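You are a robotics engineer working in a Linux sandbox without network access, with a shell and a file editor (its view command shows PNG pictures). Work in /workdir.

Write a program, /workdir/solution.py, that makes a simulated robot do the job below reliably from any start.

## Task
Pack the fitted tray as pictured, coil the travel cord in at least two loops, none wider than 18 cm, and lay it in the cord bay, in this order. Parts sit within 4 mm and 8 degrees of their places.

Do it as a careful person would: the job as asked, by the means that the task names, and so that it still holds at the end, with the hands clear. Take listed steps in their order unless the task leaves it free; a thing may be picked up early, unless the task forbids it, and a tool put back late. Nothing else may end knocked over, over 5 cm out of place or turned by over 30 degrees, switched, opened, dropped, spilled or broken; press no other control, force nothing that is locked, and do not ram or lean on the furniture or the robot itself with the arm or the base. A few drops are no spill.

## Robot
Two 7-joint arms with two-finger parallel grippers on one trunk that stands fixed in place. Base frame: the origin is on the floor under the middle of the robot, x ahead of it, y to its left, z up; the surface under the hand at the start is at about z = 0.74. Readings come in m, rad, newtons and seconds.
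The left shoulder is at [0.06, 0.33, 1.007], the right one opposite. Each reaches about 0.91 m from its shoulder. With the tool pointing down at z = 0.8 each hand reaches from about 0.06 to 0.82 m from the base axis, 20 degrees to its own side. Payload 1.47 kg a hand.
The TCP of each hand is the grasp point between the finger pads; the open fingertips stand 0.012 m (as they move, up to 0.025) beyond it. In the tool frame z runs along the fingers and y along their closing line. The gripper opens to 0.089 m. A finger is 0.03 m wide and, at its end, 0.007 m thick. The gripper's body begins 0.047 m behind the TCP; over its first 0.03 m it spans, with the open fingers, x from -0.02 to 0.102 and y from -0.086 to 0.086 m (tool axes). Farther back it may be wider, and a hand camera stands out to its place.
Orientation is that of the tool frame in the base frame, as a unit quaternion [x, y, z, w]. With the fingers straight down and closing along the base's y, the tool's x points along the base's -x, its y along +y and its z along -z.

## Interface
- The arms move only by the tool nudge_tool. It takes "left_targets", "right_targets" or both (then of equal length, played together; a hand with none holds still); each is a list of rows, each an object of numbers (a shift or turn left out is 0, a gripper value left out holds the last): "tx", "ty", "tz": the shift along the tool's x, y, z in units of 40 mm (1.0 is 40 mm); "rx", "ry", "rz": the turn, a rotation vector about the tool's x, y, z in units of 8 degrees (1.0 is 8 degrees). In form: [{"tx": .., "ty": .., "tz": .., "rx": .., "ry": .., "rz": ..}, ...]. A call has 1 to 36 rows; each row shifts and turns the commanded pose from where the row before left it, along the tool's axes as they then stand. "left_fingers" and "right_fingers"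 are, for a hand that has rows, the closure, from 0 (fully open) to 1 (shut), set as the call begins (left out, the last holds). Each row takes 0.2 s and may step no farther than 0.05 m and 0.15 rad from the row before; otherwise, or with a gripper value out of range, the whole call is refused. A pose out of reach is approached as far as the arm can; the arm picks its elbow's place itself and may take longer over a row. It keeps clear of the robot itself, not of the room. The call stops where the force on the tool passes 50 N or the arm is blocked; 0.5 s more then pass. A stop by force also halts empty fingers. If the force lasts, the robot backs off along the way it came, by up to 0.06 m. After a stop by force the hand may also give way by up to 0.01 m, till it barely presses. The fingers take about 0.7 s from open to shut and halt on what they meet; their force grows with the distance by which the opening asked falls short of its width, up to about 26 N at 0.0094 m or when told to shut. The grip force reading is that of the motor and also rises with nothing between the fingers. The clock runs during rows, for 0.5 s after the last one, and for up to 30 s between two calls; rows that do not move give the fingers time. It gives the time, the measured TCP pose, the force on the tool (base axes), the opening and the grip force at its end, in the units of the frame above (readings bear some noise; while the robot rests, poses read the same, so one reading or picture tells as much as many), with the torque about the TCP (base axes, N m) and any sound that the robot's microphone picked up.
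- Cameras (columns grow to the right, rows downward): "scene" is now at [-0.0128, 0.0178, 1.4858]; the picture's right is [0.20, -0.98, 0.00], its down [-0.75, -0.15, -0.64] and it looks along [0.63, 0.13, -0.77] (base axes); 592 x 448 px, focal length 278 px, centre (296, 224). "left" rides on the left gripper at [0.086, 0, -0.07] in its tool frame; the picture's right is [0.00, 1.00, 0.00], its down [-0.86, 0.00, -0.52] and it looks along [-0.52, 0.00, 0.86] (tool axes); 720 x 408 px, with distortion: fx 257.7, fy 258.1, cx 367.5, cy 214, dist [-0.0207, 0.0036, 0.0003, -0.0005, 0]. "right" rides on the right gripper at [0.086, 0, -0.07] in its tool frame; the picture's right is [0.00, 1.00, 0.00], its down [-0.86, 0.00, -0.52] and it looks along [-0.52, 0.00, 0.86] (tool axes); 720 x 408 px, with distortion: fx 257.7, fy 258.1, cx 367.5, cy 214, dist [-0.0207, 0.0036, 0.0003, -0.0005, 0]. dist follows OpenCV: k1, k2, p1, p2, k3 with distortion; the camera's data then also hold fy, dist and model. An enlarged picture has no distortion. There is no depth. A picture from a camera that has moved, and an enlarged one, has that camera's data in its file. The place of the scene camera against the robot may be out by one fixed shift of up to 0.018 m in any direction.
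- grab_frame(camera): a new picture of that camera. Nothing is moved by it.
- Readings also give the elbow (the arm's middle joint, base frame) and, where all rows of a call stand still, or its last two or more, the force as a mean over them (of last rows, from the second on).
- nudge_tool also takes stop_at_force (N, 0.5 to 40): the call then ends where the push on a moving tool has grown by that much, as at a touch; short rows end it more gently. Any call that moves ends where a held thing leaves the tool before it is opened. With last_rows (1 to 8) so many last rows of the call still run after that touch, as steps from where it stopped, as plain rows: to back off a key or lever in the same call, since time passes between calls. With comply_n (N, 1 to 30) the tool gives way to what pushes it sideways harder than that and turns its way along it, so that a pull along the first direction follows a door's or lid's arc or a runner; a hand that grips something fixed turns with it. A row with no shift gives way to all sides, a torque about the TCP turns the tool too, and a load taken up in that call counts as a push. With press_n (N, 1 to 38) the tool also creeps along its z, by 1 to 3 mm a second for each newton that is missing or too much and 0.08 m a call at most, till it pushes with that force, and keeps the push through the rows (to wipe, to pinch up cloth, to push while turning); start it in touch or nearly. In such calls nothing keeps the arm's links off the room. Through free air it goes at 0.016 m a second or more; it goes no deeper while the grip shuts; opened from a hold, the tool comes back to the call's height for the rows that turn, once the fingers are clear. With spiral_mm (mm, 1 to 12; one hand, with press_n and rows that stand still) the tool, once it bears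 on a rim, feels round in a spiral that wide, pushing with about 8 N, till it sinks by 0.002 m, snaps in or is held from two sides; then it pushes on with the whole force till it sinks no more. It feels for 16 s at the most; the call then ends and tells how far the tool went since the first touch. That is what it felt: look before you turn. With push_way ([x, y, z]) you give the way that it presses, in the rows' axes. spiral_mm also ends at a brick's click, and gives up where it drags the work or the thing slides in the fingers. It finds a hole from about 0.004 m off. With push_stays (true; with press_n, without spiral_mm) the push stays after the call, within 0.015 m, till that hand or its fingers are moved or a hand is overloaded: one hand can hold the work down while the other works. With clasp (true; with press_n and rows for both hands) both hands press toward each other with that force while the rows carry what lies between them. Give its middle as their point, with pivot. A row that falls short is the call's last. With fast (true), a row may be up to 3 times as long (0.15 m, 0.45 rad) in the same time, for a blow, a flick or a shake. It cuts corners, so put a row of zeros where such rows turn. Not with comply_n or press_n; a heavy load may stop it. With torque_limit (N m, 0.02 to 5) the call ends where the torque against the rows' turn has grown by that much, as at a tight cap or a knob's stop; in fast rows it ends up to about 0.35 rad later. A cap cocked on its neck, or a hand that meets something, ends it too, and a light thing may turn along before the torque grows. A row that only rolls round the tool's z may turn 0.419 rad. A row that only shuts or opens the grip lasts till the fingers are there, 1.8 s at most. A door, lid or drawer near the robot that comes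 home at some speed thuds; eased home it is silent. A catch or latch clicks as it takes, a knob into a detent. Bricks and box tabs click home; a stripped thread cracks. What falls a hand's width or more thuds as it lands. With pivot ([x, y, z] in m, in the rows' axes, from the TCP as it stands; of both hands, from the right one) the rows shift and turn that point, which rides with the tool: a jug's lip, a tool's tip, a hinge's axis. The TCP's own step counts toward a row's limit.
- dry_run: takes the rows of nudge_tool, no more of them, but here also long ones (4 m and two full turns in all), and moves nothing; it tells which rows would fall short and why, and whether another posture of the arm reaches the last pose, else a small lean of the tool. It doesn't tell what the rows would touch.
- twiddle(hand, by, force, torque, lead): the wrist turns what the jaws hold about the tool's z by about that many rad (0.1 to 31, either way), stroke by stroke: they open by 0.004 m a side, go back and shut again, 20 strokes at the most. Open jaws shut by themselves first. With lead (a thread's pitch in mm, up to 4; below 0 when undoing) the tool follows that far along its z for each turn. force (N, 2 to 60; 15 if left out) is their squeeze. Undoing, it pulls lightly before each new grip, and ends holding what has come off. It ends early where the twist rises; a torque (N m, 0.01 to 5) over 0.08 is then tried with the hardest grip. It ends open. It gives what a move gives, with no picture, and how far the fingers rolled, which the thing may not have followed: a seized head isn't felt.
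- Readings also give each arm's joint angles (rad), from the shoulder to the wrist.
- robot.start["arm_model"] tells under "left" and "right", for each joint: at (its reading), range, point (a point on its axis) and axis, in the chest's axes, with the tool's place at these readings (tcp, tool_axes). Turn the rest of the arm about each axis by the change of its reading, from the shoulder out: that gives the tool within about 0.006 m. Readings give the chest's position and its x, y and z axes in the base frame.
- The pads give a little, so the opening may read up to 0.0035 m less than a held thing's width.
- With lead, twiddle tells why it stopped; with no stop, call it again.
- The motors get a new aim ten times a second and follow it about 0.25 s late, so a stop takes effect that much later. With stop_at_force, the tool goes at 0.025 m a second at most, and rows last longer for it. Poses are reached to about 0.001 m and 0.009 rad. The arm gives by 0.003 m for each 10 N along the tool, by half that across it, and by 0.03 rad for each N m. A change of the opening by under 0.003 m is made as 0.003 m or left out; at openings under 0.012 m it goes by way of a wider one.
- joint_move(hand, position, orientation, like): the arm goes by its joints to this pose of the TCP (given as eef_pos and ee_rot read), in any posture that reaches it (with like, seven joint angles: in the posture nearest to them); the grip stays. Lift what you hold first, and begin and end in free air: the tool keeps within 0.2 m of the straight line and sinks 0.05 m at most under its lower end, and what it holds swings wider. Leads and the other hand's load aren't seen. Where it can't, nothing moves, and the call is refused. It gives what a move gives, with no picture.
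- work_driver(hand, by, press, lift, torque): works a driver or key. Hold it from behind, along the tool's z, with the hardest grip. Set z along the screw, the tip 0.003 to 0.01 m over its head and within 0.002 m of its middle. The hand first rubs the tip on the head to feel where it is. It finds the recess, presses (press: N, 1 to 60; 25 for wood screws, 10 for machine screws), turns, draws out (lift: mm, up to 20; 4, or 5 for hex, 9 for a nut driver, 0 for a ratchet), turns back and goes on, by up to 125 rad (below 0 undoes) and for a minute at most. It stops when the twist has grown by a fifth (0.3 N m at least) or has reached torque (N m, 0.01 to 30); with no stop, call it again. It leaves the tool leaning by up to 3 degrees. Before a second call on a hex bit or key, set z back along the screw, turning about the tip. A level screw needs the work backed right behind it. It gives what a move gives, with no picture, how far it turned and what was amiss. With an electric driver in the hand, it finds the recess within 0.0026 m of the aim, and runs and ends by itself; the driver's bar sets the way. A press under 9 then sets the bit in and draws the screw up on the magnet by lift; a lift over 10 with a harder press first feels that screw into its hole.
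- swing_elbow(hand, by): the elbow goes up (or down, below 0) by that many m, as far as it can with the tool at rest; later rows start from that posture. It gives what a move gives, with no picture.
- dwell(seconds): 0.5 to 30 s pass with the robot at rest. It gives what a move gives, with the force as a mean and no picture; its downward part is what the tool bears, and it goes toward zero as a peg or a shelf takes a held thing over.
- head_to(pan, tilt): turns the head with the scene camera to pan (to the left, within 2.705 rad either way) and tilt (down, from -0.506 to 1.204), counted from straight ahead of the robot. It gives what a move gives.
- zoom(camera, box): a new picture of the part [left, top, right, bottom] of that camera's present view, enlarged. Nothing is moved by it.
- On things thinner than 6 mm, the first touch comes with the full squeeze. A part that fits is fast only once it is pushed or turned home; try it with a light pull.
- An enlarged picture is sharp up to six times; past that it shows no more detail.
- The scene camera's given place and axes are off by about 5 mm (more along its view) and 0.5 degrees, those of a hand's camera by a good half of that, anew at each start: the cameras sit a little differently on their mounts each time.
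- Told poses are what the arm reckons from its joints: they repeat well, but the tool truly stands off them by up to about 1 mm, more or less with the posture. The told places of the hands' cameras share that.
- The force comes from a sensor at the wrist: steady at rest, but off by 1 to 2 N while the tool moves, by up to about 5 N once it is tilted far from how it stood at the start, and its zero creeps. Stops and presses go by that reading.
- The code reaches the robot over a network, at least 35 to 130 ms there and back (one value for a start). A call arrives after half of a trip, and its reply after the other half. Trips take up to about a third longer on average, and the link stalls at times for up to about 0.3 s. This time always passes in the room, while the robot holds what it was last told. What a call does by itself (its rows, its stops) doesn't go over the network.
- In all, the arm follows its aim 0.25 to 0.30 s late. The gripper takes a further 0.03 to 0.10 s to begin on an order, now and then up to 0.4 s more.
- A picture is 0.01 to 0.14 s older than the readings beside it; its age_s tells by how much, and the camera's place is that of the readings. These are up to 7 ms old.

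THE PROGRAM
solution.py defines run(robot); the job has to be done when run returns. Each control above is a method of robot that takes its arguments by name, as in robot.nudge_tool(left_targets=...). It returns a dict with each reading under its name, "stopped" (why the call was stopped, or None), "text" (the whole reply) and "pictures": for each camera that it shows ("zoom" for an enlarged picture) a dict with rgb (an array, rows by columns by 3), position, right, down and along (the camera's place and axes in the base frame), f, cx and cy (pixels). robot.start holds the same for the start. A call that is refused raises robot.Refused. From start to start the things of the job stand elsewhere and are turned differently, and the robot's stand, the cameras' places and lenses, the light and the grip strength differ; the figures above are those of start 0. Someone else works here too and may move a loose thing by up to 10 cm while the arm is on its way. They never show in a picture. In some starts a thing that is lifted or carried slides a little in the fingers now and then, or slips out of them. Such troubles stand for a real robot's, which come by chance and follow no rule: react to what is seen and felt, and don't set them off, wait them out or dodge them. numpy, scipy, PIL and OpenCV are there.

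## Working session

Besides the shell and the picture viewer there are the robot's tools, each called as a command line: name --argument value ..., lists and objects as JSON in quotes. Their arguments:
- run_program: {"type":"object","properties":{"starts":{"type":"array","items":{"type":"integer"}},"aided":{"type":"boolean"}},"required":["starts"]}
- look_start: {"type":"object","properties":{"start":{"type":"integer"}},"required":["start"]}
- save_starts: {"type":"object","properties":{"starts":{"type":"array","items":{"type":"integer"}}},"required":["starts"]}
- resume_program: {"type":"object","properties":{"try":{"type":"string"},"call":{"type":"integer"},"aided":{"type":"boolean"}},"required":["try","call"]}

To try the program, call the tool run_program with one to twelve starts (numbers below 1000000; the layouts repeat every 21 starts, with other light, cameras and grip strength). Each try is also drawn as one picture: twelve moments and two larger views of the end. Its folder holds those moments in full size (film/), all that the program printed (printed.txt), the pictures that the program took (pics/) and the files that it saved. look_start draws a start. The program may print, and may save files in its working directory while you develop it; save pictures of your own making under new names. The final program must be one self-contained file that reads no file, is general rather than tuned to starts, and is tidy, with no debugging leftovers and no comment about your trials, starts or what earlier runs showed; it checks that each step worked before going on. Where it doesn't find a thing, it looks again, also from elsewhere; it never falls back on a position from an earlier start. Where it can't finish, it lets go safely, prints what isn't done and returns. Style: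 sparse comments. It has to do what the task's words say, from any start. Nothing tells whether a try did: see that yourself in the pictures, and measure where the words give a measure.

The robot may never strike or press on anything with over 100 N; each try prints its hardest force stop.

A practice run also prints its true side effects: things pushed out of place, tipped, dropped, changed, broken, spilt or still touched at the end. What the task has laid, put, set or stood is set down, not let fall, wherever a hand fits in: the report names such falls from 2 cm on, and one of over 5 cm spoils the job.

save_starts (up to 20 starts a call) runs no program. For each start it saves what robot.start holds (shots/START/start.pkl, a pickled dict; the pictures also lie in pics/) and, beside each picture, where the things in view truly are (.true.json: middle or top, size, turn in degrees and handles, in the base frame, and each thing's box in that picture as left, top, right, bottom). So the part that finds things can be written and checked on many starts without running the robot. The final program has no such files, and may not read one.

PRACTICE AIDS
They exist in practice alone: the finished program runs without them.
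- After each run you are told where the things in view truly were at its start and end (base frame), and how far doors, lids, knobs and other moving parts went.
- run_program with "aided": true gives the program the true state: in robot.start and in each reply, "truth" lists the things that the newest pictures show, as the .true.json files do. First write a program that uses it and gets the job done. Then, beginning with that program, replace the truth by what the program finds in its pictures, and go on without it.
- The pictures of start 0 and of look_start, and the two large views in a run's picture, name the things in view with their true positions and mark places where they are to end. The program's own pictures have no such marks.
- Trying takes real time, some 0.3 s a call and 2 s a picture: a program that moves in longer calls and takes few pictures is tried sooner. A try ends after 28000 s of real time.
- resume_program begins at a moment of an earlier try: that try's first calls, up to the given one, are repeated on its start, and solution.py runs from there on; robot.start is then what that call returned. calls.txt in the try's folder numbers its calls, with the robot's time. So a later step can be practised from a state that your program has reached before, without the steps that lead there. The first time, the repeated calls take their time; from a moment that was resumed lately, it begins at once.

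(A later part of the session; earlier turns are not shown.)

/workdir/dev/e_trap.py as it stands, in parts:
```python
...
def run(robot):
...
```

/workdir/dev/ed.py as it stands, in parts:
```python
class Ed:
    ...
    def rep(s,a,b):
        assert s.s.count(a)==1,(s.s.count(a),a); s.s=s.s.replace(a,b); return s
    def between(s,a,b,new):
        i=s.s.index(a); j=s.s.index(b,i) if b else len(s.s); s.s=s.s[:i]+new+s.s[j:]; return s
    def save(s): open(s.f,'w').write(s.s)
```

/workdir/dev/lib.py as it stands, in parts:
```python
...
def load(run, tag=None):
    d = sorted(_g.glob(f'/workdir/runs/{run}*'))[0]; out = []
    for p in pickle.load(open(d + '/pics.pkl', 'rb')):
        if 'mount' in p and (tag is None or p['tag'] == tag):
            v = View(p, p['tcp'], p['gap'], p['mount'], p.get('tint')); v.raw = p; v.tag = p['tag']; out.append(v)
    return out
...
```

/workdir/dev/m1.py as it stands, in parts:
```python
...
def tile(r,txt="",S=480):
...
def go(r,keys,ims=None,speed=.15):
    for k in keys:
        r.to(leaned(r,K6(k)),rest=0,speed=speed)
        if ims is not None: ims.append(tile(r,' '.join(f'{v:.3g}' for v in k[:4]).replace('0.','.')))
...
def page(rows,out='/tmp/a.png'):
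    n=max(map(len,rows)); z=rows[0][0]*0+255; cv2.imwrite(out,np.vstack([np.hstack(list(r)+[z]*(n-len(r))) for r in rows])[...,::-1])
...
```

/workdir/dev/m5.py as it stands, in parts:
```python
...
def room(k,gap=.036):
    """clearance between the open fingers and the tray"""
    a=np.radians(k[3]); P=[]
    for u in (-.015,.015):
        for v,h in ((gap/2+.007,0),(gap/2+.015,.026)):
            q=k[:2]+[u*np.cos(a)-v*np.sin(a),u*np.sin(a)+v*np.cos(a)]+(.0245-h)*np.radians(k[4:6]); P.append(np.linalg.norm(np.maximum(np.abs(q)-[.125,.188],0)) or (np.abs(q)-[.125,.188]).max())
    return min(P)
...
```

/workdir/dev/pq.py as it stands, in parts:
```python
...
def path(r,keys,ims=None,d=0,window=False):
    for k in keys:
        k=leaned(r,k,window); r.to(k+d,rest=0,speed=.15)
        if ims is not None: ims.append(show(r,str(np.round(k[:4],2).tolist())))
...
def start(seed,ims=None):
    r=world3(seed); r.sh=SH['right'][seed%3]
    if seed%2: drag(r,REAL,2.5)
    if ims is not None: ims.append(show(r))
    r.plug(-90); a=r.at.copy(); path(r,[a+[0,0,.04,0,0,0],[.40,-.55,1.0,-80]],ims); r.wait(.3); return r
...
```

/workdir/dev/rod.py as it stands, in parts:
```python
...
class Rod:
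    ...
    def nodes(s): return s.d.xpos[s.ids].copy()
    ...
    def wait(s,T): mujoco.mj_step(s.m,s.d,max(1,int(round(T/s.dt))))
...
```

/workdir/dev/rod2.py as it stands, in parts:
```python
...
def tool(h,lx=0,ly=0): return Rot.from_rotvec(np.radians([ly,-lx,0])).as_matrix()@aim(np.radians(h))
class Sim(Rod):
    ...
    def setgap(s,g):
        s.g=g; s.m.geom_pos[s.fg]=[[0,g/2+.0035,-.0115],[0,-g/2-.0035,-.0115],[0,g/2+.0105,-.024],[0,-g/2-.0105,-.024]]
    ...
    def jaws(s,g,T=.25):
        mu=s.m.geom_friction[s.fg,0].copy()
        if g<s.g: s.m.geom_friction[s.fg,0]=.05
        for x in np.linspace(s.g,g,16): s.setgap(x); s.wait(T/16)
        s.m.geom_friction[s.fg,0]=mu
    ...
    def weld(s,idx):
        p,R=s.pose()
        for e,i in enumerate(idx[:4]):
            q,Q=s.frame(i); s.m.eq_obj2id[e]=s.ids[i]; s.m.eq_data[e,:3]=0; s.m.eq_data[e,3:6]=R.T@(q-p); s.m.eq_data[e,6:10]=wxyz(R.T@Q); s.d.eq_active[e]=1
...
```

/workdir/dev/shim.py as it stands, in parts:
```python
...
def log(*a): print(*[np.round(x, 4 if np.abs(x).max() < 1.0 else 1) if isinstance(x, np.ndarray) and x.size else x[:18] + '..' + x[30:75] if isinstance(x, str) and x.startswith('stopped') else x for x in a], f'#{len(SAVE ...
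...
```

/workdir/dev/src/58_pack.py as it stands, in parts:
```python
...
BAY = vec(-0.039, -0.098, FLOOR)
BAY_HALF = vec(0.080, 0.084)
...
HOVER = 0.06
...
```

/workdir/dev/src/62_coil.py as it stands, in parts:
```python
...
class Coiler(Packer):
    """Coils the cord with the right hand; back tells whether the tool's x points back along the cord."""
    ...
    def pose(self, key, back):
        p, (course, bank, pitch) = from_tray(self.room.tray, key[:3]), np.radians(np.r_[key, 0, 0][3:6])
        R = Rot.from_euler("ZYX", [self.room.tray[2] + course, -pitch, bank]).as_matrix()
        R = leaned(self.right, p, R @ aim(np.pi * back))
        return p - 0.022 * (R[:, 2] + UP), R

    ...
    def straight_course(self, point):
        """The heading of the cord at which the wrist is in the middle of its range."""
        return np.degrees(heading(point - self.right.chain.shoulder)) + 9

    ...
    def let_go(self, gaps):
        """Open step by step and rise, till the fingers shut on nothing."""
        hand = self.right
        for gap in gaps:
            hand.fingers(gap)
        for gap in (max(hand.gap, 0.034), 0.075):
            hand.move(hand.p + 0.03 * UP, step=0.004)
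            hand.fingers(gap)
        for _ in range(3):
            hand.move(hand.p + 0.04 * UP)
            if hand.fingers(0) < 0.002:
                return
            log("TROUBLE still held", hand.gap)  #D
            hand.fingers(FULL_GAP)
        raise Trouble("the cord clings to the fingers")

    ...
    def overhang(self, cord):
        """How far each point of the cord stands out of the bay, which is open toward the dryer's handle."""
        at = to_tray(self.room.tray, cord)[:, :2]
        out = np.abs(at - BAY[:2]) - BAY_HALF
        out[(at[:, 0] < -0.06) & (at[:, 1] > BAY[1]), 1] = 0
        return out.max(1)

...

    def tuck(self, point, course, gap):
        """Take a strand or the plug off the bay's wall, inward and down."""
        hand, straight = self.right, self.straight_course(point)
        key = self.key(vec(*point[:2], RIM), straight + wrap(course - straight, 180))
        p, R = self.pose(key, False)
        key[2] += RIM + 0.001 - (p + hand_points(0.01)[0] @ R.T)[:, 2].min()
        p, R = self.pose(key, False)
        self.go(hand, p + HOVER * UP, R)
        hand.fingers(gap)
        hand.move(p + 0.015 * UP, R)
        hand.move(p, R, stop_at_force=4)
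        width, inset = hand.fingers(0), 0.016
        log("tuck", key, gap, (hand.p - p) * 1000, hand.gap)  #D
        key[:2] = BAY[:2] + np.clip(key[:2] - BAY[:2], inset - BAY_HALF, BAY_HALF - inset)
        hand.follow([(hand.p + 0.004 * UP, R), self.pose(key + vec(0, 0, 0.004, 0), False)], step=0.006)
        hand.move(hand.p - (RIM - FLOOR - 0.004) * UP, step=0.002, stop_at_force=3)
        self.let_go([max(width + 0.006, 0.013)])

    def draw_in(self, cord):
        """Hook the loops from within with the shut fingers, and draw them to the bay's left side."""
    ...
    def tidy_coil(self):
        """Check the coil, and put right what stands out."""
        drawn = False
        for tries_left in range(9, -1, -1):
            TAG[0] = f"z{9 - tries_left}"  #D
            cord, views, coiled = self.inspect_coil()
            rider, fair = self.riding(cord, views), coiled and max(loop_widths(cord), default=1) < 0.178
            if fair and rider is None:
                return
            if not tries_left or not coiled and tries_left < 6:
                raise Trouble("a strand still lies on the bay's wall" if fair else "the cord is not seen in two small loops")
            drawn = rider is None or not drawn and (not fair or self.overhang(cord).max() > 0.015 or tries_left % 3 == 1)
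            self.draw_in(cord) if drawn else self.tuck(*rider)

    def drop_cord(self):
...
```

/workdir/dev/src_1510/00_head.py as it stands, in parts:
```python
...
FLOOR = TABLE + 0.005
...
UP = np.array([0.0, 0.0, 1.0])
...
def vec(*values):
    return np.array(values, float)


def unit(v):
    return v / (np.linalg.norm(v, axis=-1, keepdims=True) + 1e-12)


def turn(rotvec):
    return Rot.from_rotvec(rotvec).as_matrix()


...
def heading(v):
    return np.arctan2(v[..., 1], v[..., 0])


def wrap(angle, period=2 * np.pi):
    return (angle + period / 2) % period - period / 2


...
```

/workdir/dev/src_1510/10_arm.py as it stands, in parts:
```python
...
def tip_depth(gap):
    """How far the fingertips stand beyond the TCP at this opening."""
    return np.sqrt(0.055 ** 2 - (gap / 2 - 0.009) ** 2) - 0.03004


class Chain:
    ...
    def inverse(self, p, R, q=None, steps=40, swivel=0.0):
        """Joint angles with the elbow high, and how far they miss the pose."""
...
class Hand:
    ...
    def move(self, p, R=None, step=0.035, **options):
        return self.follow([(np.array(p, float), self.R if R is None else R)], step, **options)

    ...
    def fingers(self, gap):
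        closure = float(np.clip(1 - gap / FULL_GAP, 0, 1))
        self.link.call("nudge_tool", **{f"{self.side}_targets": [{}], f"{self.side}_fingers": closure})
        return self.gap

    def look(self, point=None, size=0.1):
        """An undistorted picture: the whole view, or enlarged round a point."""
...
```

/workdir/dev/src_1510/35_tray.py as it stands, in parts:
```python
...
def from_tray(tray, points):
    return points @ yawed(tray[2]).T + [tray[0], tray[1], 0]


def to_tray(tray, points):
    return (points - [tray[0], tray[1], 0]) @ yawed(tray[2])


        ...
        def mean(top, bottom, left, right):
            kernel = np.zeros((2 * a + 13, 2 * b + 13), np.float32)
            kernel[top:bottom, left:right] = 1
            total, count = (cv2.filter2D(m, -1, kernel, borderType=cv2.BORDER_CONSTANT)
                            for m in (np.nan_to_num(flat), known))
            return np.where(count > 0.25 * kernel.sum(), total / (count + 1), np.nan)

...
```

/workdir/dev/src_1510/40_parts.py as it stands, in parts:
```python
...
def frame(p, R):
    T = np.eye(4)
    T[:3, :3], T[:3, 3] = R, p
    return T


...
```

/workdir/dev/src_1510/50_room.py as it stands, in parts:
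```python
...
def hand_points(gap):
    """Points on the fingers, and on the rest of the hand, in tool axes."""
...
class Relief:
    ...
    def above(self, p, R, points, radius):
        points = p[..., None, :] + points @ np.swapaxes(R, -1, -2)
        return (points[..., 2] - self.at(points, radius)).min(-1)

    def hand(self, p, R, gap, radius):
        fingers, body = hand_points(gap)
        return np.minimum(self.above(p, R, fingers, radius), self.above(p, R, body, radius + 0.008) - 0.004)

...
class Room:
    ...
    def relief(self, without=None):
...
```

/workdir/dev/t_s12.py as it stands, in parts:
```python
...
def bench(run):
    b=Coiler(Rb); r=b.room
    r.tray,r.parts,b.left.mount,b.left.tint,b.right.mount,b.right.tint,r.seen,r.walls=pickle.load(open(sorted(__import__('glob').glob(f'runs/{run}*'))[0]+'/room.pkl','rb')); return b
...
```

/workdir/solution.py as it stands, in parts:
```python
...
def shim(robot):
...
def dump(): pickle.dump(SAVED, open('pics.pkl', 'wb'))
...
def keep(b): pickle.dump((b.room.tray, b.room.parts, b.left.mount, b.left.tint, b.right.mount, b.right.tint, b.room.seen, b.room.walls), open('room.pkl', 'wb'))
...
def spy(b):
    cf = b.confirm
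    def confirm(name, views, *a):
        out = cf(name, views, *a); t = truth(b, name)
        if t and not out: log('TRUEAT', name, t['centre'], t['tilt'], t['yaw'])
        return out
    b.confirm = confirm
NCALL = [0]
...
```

```bash
cd /workdir && cat > dev/td.py <<'E'
from m1 import *
import glob, pickle, multiprocessing as mp
RIM=.7688; FLOOR=.745; BAYC=np.array([-.039,-.098]); BH=np.array([.08,.084])
def mk(seed,muf):
    g=np.random.default_rng(seed); e=lambda v:np.exp(g.normal()*v*(seed>0))
    r=Sim(Lg=.143*e(.05),gj=.78*e(.12),mu=.44*e(.15),mutray=.45*e(.25),muc=.7*e(.3),mplug=.0255*e(.15),dr=(0,-.23,-.125),dz=-.001,drop=.031,lscale=1.013,mroot=2.2,tau=.032,N=44,muf=muf)
    r.d.mocap_pos[0]=D1[0]; r.d.mocap_quat[0]=[1,0,0,0]; mujoco.mj_forward(r.m,r.d); return r
def setcord(r,run,tag):
    c=np.load(f'runs/{run}/trace_{tag}.npy'); T=pickle.load(open(f'runs/{run}/room.pkl','rb'))[0]
    # the root fixes the tray's shift, as the tray may have crept since
    a=-T[2]; c[:,:2]=(c[:,:2]-T[:2])@np.array([[np.cos(a),np.sin(a)],[-np.sin(a),np.cos(a)]])+TRAY[:2]
    d=r.nodes()[0,:2]-c[0,:2]; c[:,:2]+=d*(np.linalg.norm(d)>.007)
    from scipy.ndimage import gaussian_filter1d as gf
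    c[:,2]=np.maximum(gf(c[:,2],2,mode='nearest'),.748); c[-6:,2]=np.maximum(c[-6:,2],.754)
    s=np.linspace(0,1,len(c)); P=np.array([np.interp(np.linspace(0,1,r.N+1),s,c[:,k]) for k in range(3)]).T
    P=np.r_[P,[2*P[-1]-P[-2]]]; P[-1,2]=P[-2,2]; r.d.qpos[:-7]=0
    for i in range(r.N+1):
        mujoco.mj_kinematics(r.m,r.d); q,Q=r.frame(i); u=Q.T@(P[i+1]-q); u/=np.linalg.norm(u)
        r.d.qpos[3*i:3*i+2]=np.arctan2(-u[2],u[0]),np.arcsin(u[1])
    mujoco.mj_forward(r.m,r.d); P=r.nodes()
    for k in (30,30,30,30,15,8,4,2,1):
        for _ in range(15):
            r.d.xfrc_applied[r.ids,:2]=k*.1*(P-r.nodes())[:,:2]; r.d.qvel[:]*=.5; mujoco.mj_step(r.m,r.d,1)
    r.d.xfrc_applied[:]=0; r.wait(.6)
def line(r):
    X=r.nodes()-TRAY; u=np.linspace(0,1,len(X)); return np.array([np.interp(np.linspace(0,1,111),u,X[:,k]) for k in range(3)]).T
def over(c):
    o=np.abs(c[:,:2]-BAYC)-BH; o[(c[:,0]<-.06)&(c[:,1]>BAYC[1]),1]=0; return o.max(1)
def hd(c): g=np.gradient(c,axis=0); return np.degrees(np.unwrap(np.arctan2(g[:,1],g[:,0])))
def widths(c):
    m=c-c[22:].mean(0); a=np.unwrap(np.arctan2(m[:,1],m[:,0])); t=np.abs(a-a[-1])//(2*np.pi)
    return [np.linalg.norm(c[t==n][:,None,:2]-c[t==n][:,:2],axis=2).max() for n in range(int(t.max()))] or [1]
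def state(r):
    c=line(r); o=over(c); return f'o{o.max()*1000:.0f}@{o.argmax()} w{max(widths(c))*1000:.0f} t{np.ptp(hd(c)[[0,-1]])/360:.2f}'
def K(x,y,z,h,l=(0,0)): return np.array([x+TRAY[0],y+TRAY[1],z,h,*l])
def tipkey(xy,z,h,l,gap):
    """key whose fingertips' middle is over xy and whose lowest corner is at z"""
    R=tool(h,*l); low=min((R@[sx*.013,sy*(gap/2+.007),.0245])[2] for sx in (-1,1) for sy in (-1,1))
    return K(*(xy-(R@[0,0,.0245])[:2]),z-low,h,l)
def tuck(r,tilt=0,inset=.016,deep=.005,along=0,over_=0,ims=None,out=0,gap=.013,lean0=8):
    c=line(r); o=over(c); i=o.argmax(); h=hd(c)[i]; p=c[i,:2]; l0=np.array([lean0,lean0*.4])
    k=tipkey(p,RIM+.001,h,l0,.01); r.setgap(.026); r.go(k+[0,0,.03,0,0,0],k,rest=0); n=len(r.between())
    r.jaws(.0053*max(1,min(n,2))); idx=r.between(); r.weld(idx)
    q=BAYC+np.clip(p-BAYC,inset-BH,BH-inset); way=(p-q)/np.linalg.norm(p-q); q=q+along*np.array([-way[1],way[0]]); q=BAYC+np.clip(q-BAYC,inset-BH,BH-inset)
    l=l0 if not tilt else way*tilt
    r.to(tipkey(p,RIM+.005,h,l0,.005),rest=0); r.to(tipkey(q-over_*way,RIM+.005,h,l0,.005),rest=0,speed=.06)
    r.to(tipkey(q-over_*way,FLOOR+deep,h,l,.005),rest=0,speed=.06)
    if over_: r.to(tipkey(q,FLOOR+deep,h,l,.005),rest=0,speed=.06)
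    r.d.eq_active[:]=0; r.jaws(gap)
    if ims is not None: ims.append(tile(r,'held %d'%len(idx)))
    r.to(r.at+[*(way*out),.03,0,0,0],rest=0,speed=.04)
    if ims is not None: ims.append(tile(r,'up'))
    r.jaws(.034); r.to(r.at+[0,0,.03,0,0,0],rest=0); r.set([0,0,2.],np.eye(3)); r.wait(.4); return len(idx)
def draw(r,**k):
    c=line(r); L=np.r_[c,c[-1]+np.outer(range(1,7),c[-1]-c[-2])][15:,:2]
    sp=BAYC+np.array([(x,y) for x in np.arange(-.04,.03,.004) for y in np.arange(-.064,0,.004)]); rays=L-sp[:,None]
    t=np.ptp(np.unwrap(np.arctan2(rays[...,1],rays[...,0]))[:,[0,-1]],axis=1)/6.283; room=np.linalg.norm(rays*(.6,1),axis=2).min(1).clip(max=.02)
    s=sp[(room+.01*t-.3*np.linalg.norm(sp-sp.mean(0),axis=1)).argmax()]; e=BAYC+(np.clip(BAYC[0]-np.ptp(L[:,0])/2-L[:,0].min(),-.015,.015),.064)
    r.setgap(.0005); k=tipkey(s,FLOOR+.0012,0,(0,0),0); r.go(k+[0,0,.04,0,0,0],k,rest=0); u=(e-s)/np.linalg.norm(e-s)
    r.to(tipkey(e,FLOOR+.0012,0,(0,0),0),speed=.05,rest=0); r.to(tipkey(e-.02*u,FLOOR+.0012,0,(0,0),0),speed=.05,rest=0); r.to(r.at+[0,0,.06,0,0,0],rest=0); r.set([0,0,2.],np.eye(3)); r.wait(.3)
CASES=[('064_start61','z0'),('064_start61','z5'),('064_start45','z0'),('059_start45','z0'),('063_start37','z0'),('063_start45','z0'),('064_start50','z0'),('059_start63','z0'),('063_start54','z0'),('063_start43','z0'),('063_start61','z0'),('064_start54','z0')]
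def one(a):
    (run,tag),muf=a; r=mk(0,muf); setcord(r,run,tag); I=[tile(r,run[:3]+run[-2:]+' '+state(r))]; s=[run,tag,state(r)]
    for n in range(3):
        if over(line(r)).max()<.0025: break
        k=tuck(r,ims=I if n==0 else None); I.append(tile(r,state(r))); s.append(f'| {k} '+state(r))
    return ' '.join(s),I
if __name__=='__main__':
    R=mp.Pool(2).map(one,[(c,1.) for c in CASES]); print('\n'.join(r[0] for r in R)); page([r[1] for r in R[:6]])
E
time python3 dev/td.py
```

```text
064_start61 z0 o15@67 w188 t2.16 | 1 o17@12 w175 t2.17 | 1 o13@10 w181 t2.16 | 1 o17@40 w196 t2.15
064_start61 z5 o15@37 w177 t2.13 | 1 o15@12 w184 t2.10 | 1 o3@12 w186 t2.11 | 1 o10@35 w188 t2.06
064_start45 z0 o41@85 w213 t2.09 | 1 o23@12 w202 t2.07 | 1 o19@95 w200 t2.05 | 2 o15@10 w192 t2.07
059_start45 z0 o10@35 w167 t2.21 | 0 o11@35 w170 t2.20 | 0 o13@90 w175 t2.20 | 1 o9@33 w182 t2.20
063_start37 z0 o93@75 w182 t1.92 | 0 o186@80 w1000 t1.80 | 0 o226@82 w1000 t1.72 | 0 o231@82 w1000 t1.72
063_start45 z0 o27@82 w191 t2.02 | 0 o27@82 w193 t2.01 | 0 o27@82 w195 t2.01 | 0 o27@82 w197 t2.00
064_start50 z0 o0@0 w171 t2.18
059_start63 z0 o58@65 w192 t2.21 | 0 o64@25 w214 t0.19 | 1 o64@63 w231 t0.18 | 0 o57@24 w224 t0.15
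063_start54 z0 o35@110 w166 t2.23 | 0 o56@110 w192 t2.18 | 0 o56@110 w206 t2.11 | 0 o48@110 w214 t2.08
063_start43 z0 o44@110 w175 t2.08 | 0 o83@68 w176 t2.01 | 0 o103@73 w180 t1.87 | 0 o89@75 w182 t1.85
063_start61 z0 o60@110 w178 t2.06 | 0 o79@70 w178 t1.97 | 0 o112@73 w181 t1.88 | 0 o125@75 w204 t1.78
064_start54 z0 o11@110 w184 t1.98 | 0 o16@110 w187 t2.01 | 0 o17@10 w185 t2.01 | 1 o29@110 w196 t1.96
real	0m6.919s
user	0m12.395s
sys	0m0.094s
```

View /tmp/a.png

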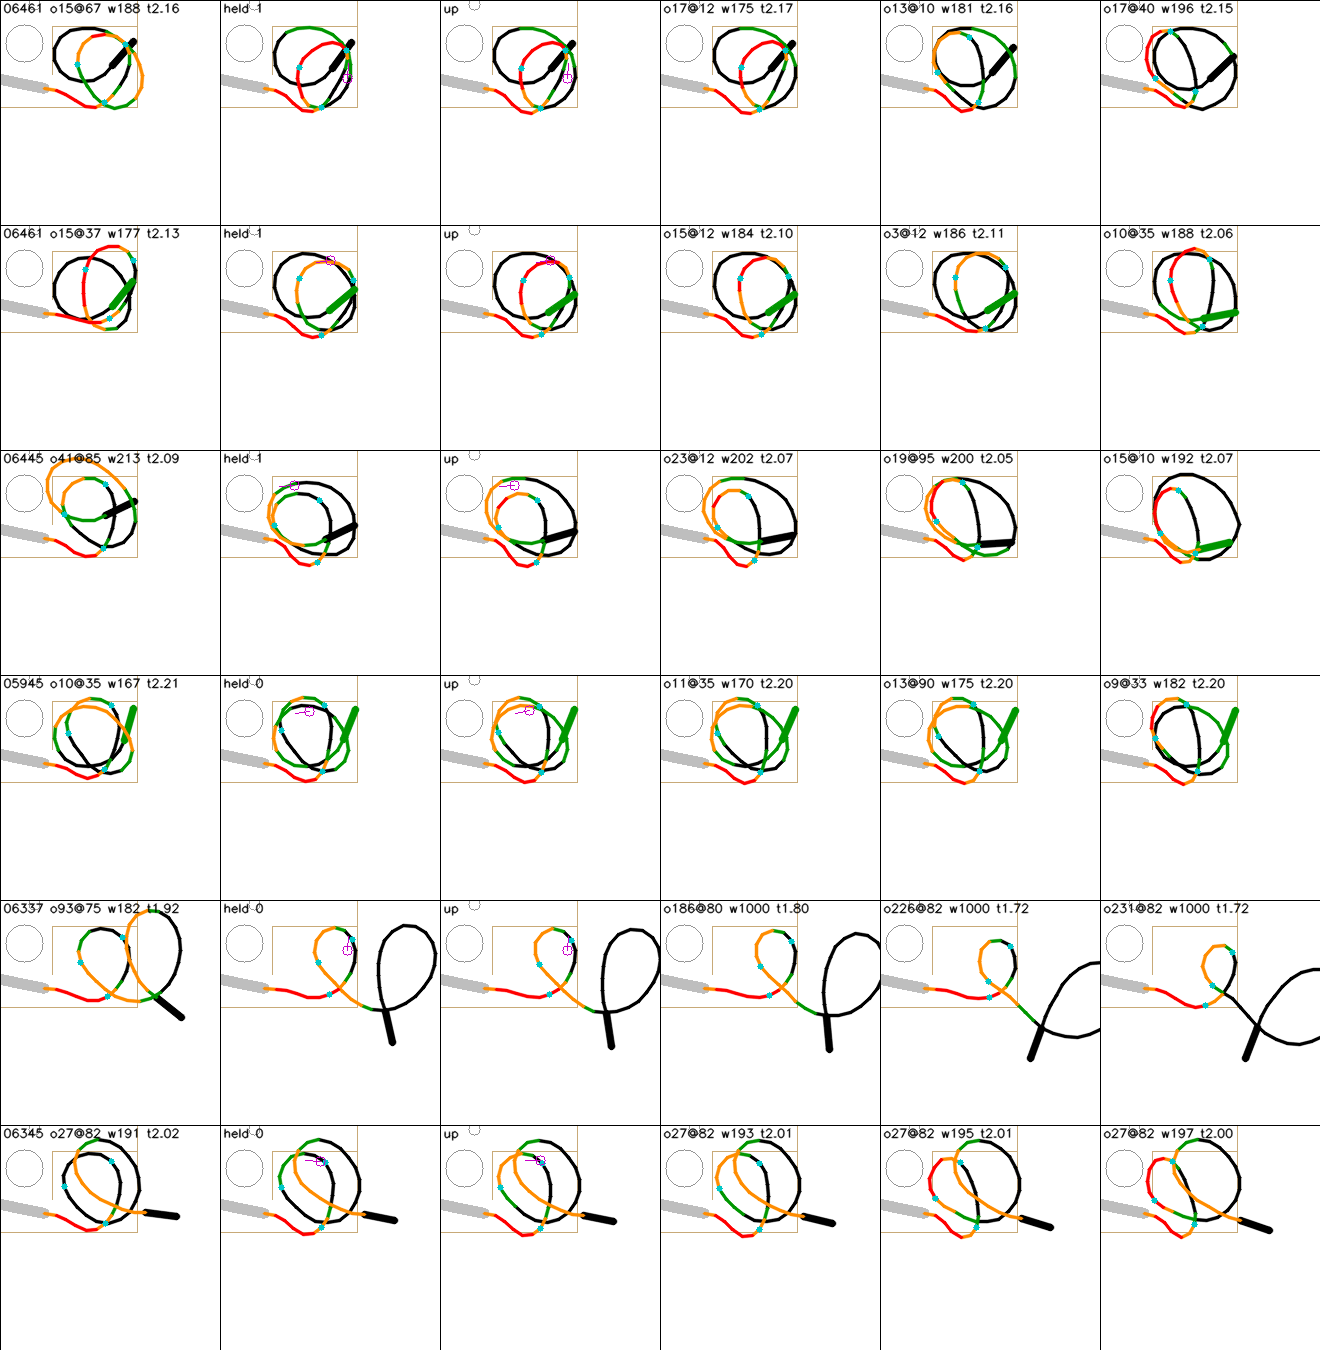

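```bash
cd /workdir && cat > dev/td2.py <<'E'
from td import *
import td
def mk2(Lg,mu,muc,gj,muf=1.,N=54):
    r=Sim(Lg=Lg,gj=gj,mu=mu,mutray=mu,muc=muc,mplug=.0255,dr=(0,-.23,-.125),dz=-.001,drop=.031,lscale=1.0,mroot=2.2,tau=.032,N=N,muf=muf,it=80,dt=.005)
    r.d.mocap_pos[0]=D1[0]; r.d.mocap_quat[0]=[1,0,0,0]; mujoco.mj_forward(r.m,r.d); return r
def ref(run,tag):
    c=np.load(f'runs/{run}/trace_{tag}.npy'); T=pickle.load(open(f'runs/{run}/room.pkl','rb'))[0]; a=-T[2]
    c[:,:2]=(c[:,:2]-T[:2])@np.array([[np.cos(a),np.sin(a)],[-np.sin(a),np.cos(a)]]); return c
def ev(P):
    out=[]
    for run,tag in CASES[1:8]:
        r=mk2(*P); setcord(r,run,tag); d=line(r)-ref(run,tag); d[:,:2]-=d[0,:2]; out.append((np.linalg.norm(d[:,:2],axis=1).mean()*1000,d[:,2].mean()*1000))
    return P,np.round(out).T.astype(int).tolist()
if __name__=='__main__':
    for x in mp.Pool(2).map(ev,[(Lg,mu,muc,gj) for Lg in (.143,.125,.105) for mu,muc in ((.45,.7),(.8,1.)) for gj in (.78,)]): print(*x)
E
time python3 dev/td2.py
```

```text
(0.143, 0.45, 0.7, 0.78) [[12, 28, 20, 16, 20, 15, 36], [3, 4, 2, 6, 4, 8, -3]]
(0.143, 0.8, 1.0, 0.78) [[12, 21, 17, 16, 18, 16, 26], [3, 7, 3, 5, 4, 3, -5]]
(0.125, 0.45, 0.7, 0.78) [[11, 17, 17, 14, 17, 13, 26], [2, -1, 2, 5, 1, 6, -6]]
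(0.125, 0.8, 1.0, 0.78) [[12, 21, 15, 13, 16, 14, 20], [2, 5, 2, 0, 2, 2, -5]]
(0.105, 0.45, 0.7, 0.78) [[12, 16, 13, 14, 13, 16, 18], [0, -3, 0, -1, -2, -3, -6]]
(0.105, 0.8, 1.0, 0.78) [[10, 15, 11, 9, 10, 14, 17], [0, -2, 0, -1, -2, -2, -5]]
real	0m5.919s
user	0m11.106s
sys	0m0.105s
```

```bash
cd /workdir && cat > /tmp/e.py <<'E'
import sys; sys.path.insert(0,'dev')
from ed import Ed
e=Ed('62_coil.py')
e.rep('''    def tuck(self, point, course, gap):
        """Take a strand or the plug off the bay's wall, inward and down."""''','''    def on_floor(self, p, R, way, slants):
        """The pose under p with the fingertips near the bay's floor, slanted that way as far as there is room."""
        hand, (fingers, body) = self.right, hand_points(0.005)
        for slant in np.radians(slants):
            Q = turn(max(slant - np.arcsin(R[:, 2] @ way), 0) * np.cross(way, UP)) @ R
            q = vec(*(p + tip_depth(0.005) * (R - Q)[:, 2])[:2], FLOOR + 0.003 - (fingers @ Q[2]).min())
            if hand.chain.inverse(q + HOVER * UP, Q)[1][0] < 0.001 and self.room.relief().above(q, Q, body, 0.008) > 0.004:
                return q, Q
        return p - (RIM - FLOOR - 0.004) * UP, R

    def tuck(self, point, course, gap, slants):
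        """Take a strand or the plug off the bay's wall, inward and down; a slanted pad does not lift it again."""''')
e.rep('''        hand.move(hand.p - (RIM - FLOOR - 0.004) * UP, step=0.002, stop_at_force=3)
        self.let_go([max(width + 0.006, 0.013)])''','''        way = unit((p - hand.p) * [1, 1, 0])
        stop = hand.move(*self.on_floor(hand.p, hand.R, way, slants if width < 0.012 else ()), step=0.002, stop_at_force=3)
        log("slant", round(np.degrees(np.arcsin(hand.R[:, 2] @ way))), way, round(1000 * ((hand.p + hand_points(0.005)[0] @ hand.R.T)[:, 2].min() - FLOOR), 1), hand.gap, stop); hand.look()  #D
        self.let_go([max(width + 0.006, 0.013)])''')
e.rep('''            hand.move(hand.p + 0.03 * UP, step=0.004)
            hand.fingers(gap)''','''            hand.move(hand.p + 0.03 * UP, step=0.004)
            if gap < 0.05: hand.look()  #D
            hand.fingers(gap)''')
e.rep('''        drawn = False
        for tries_left''','''        slants = ()
        for tries_left''')
e.rep('''            drawn = rider is None or not drawn and (not fair or self.overhang(cord).max() > 0.015 or tries_left % 3 == 1)
            self.draw_in(cord) if drawn else self.tuck(*rider)
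''','''            if rider is None or tries_left % 3 == 0 and (not fair or self.overhang(cord).max() > 0.015):
                self.draw_in(cord)
            else:
                self.tuck(*rider, slants)
                slants = (38, 30, 20)
''')
e.save()
E
python3 /tmp/e.py; cat > dev/t_sl.py <<'E'
from t_s12 import *
for run in ('064_start61','064_start43','064_start37'):
    b=bench(run); h=b.right
    for (x,y),w in (((.05,-.1),(1,0)),((.05,-.05),(1,0)),((.05,-.15),(1,0)),((-.125,-.12),(-1,0)),((-.04,-.19),(0,-1)),((.0,-.005),(0,1))):
        point=from_tray(b.room.tray,vec(x,y,RIM)); course=np.degrees(heading(vec(*w)))+90; st=b.straight_course(point)
        key=b.key(point,st+wrap(course-st,180)); p,R=b.pose(key,False); key[2]+=RIM+.001-(p+hand_points(.01)[0]@R.T)[:,2].min(); p0,R=b.pose(key,False)
        key[:2]=BAY[:2]+np.clip(key[:2]-BAY[:2],.016-BAY_HALF,BAY_HALF-.016); p,R=b.pose(key+vec(0,0,.004,0),False); way=unit((p0-p)*[1,1,0])
        q,Q=b.on_floor(p,R,way,(38,30,20)); print(run[-2:],(x,y),way.round(2),'lean',np.degrees(np.arcsin(R[:,2]@way)).round(),'->',np.degrees(np.arcsin(Q[:,2]@way)).round(),to_tray(b.room.tray,q+tip_depth(.005)*Q[:,2]),h.chain.inverse(q,Q)[1].round(4),h.chain.inverse(q,Q)[0][0].round(1))
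E
python3 dev/t_sl.py
```

```text
61 (0.05, -0.1) [ 1.    0.01 -0.  ] lean 1.0 -> 38.0 [ 0.0251 -0.1     0.7541] [0.] [ 0.5  0.8 -0.2  1.6 -1.   0.2 -0.1]
61 (0.05, -0.05) [ 1.  0. -0.] lean 5.0 -> 38.0 [ 0.0252 -0.0499  0.7544] [0.] [ 0.6  0.9 -0.1  1.6 -1.   0.2 -0.2]
61 (0.05, -0.15) [ 1.    0.03 -0.  ] lean 0.0 -> 38.0 [ 0.025  -0.15    0.7541] [0.] [ 0.7  0.8 -0.4  1.8 -0.7 -0.  -0.4]
61 (-0.125, -0.12) [-1.   -0.04 -0.  ] lean 0.0 -> 20.0 [-0.103  -0.12    0.7514] [0.] [ 0.4  1.   0.   1.1  0.1  1.4 -1.2]
61 (-0.04, -0.19) [ 0.04 -1.   -0.  ] lean 0.0 -> 38.0 [-0.04   -0.166   0.7542] [0.] [ 0.6  1.2 -0.   0.8 -0.6  1.5  0.7]
61 (0.0, -0.005) [-0.08  1.   -0.  ] lean 1.0 -> 38.0 [ 0.0001 -0.0299  0.7541] [0.] [ 0.3  1.   0.   1.2  0.9  0.9 -0.2]
43 (0.05, -0.1) [ 1. -0. -0.] lean 0.0 -> 38.0 [ 0.025  -0.1     0.7539] [0.] [ 0.6  0.7 -0.   1.7 -1.3  0.3  0.2]
43 (0.05, -0.05) [ 1.   -0.03 -0.  ] lean 0.0 -> 38.0 [ 0.025  -0.05    0.7541] [0.] [ 0.7  0.8 -0.   1.6 -1.1  0.4  0.1]
43 (0.05, -0.15) [ 1. -0. -0.] lean 0.0 -> 38.0 [ 0.025  -0.15    0.7539] [0.] [ 0.5  0.7 -0.1  1.8 -1.4  0.2  0.2]
43 (-0.125, -0.12) [-1.  0. -0.] lean 0.0 -> 38.0 [-0.103  -0.12    0.7539] [0.] [ 0.5  1.2  0.   0.7  0.3  1.8 -1.1]
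43 (-0.04, -0.19) [-0. -1. -0.] lean 0.0 -> 38.0 [-0.04   -0.166   0.7539] [0.] [ 0.7  1.1 -0.   1.  -0.5  1.5  0.8]
43 (0.0, -0.005) [ 0.  1. -0.] lean 0.0 -> 38.0 [-0.     -0.03    0.7539] [0.] [ 0.5  0.8  0.   1.5  1.   0.7 -0.2]
37 (0.05, -0.1) [ 1.   -0.01 -0.  ] lean 0.0 -> 38.0 [ 0.025  -0.1     0.7539] [0.] [ 0.5  0.7 -0.1  1.9 -1.4  0.2  0.3]
37 (0.05, -0.05) [ 1.   -0.01 -0.  ] lean 0.0 -> 38.0 [ 0.025  -0.05    0.7539] [0.] [ 0.6  0.7 -0.   1.8 -1.3  0.3  0.2]
37 (0.05, -0.15) [ 1.   -0.01 -0.  ] lean 0.0 -> 38.0 [ 0.025  -0.15    0.7539] [0.] [ 1.   0.7 -0.7  2.1 -0.5 -0.2 -0.4]
37 (-0.125, -0.12) [-1.    0.01 -0.  ] lean 0.0 -> 38.0 [-0.103  -0.12    0.7539] [0.] [ 0.4  1.1  0.   1.   0.2  1.7 -1.2]
37 (-0.04, -0.19) [-0.01 -1.   -0.  ] lean 0.0 -> 38.0 [-0.04   -0.166   0.7539] [0.] [ 0.6  0.9 -0.   1.3 -0.5  1.4  0.9]
37 (0.0, -0.005) [ 0.01  1.   -0.  ] lean 0.0 -> 38.0 [-0.     -0.03    0.7539] [0.] [ 0.4  0.8  0.   1.6  1.   0.7 -0.4]
```

```bash
cd /workdir && cat > /tmp/e.py <<'E'
import sys; sys.path.insert(0,'dev')
from ed import Ed
e=Ed('62_coil.py')
e.between('    def on_floor(self','    def tuck(self','''    def on_floor(self, p, R, way, slants):
        """The pose under p with the fingertips near the bay's floor, slanted that way as far as there is room."""
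        hand, (fingers, body) = self.right, hand_points(0.005)
        for slant in np.radians([*slants, -90]):
            Q = turn(max(slant - np.arcsin(R[:, 2] @ way), 0) * np.cross(way, UP)) @ R
            q = vec(*(p + tip_depth(0.005) * (R - Q)[:, 2])[:2], FLOOR + 0.004 - (fingers @ Q[2]).min())
            if hand.chain.inverse(q + HOVER * UP, Q)[1][0] < 0.001 and self.room.relief().above(q, Q, body, 0.008) > 0.004:
                break
        return q, Q

''')
e.rep('''        stop = hand.move(*self.on_floor(hand.p, hand.R, way, slants if width < 0.012 else ()), step=0.002, stop_at_force=3)
''','''        p, R = self.on_floor(hand.p, hand.R, way, slants if width < 0.012 else ())
        hand.move(p + (RIM - FLOOR) * UP, R, step=0.003)
        stop = hand.move(p, R, step=0.002, stop_at_force=3)
''')
e.rep('slants = (38, 30, 20)','slants = (36, 28, 20)')
e.save()
E
python3 /tmp/e.py; python3 dev/t_sl.py | head -6; cat > dev/e_big.py <<'E'
_run=run
def run(robot):
    import traceback
    global Coiler, PINCH_AT, INTO_BAY
    shim(robot); b=Coiler(robot); spy(b); C=Coiler; Coiler=lambda r: b; co=b.coil
    kind=int(abs(robot.start['left_eef_pos'][0]*1e4)+abs(robot.start['right_eef_pos'][1]*1e4))%4
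    old=PINCH_AT, INTO_BAY
    PINCH_AT=(.59,.605,.655,.627)[kind]
    INTO_BAY=INTO_BAY+vec((0,.008,.008,.016)[kind],0,0,(0,-8,-8,-15)[kind],0,0)
    def coil(): keep(b); log('PACKED at call', NCALL[0]); log('TROUBLE KIND', kind); return co()
    b.coil=coil
    try: _run(robot)
    except Exception: print(traceback.format_exc()[-600:])
    finally: Coiler=C; PINCH_AT,INTO_BAY=old; dump(); keep(b)
E
sh dev/mk.sh dev/e_big.py; python3 -m pyflakes solution.py 2>/dev/null | head; cp -r dev/src dev/src_1605
```

```text
61 (0.05, -0.1) [ 1.    0.01 -0.  ] lean 1.0 -> 38.0 [ 0.0251 -0.1     0.7551] [0.] [ 0.5  0.8 -0.2  1.7 -1.   0.2 -0.1]
61 (0.05, -0.05) [ 1.  0. -0.] lean 5.0 -> 38.0 [ 0.0252 -0.0499  0.7554] [0.] [ 0.6  0.9 -0.1  1.6 -1.   0.2 -0.2]
61 (0.05, -0.15) [ 1.    0.03 -0.  ] lean 0.0 -> 38.0 [ 0.025  -0.15    0.7551] [0.] [ 0.7  0.8 -0.4  1.8 -0.7 -0.  -0.4]
61 (-0.125, -0.12) [-1.   -0.04 -0.  ] lean 0.0 -> 20.0 [-0.103  -0.12    0.7524] [0.] [ 0.4  1.   0.   1.1  0.1  1.4 -1.2]
61 (-0.04, -0.19) [ 0.04 -1.   -0.  ] lean 0.0 -> 38.0 [-0.04   -0.166   0.7552] [0.] [ 0.6  1.2 -0.   0.8 -0.6  1.5  0.7]
61 (0.0, -0.005) [-0.08  1.   -0.  ] lean 1.0 -> 38.0 [ 0.0001 -0.0299  0.7551] [0.] [ 0.3  1.   0.   1.2  0.9  0.9 -0.2]
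```

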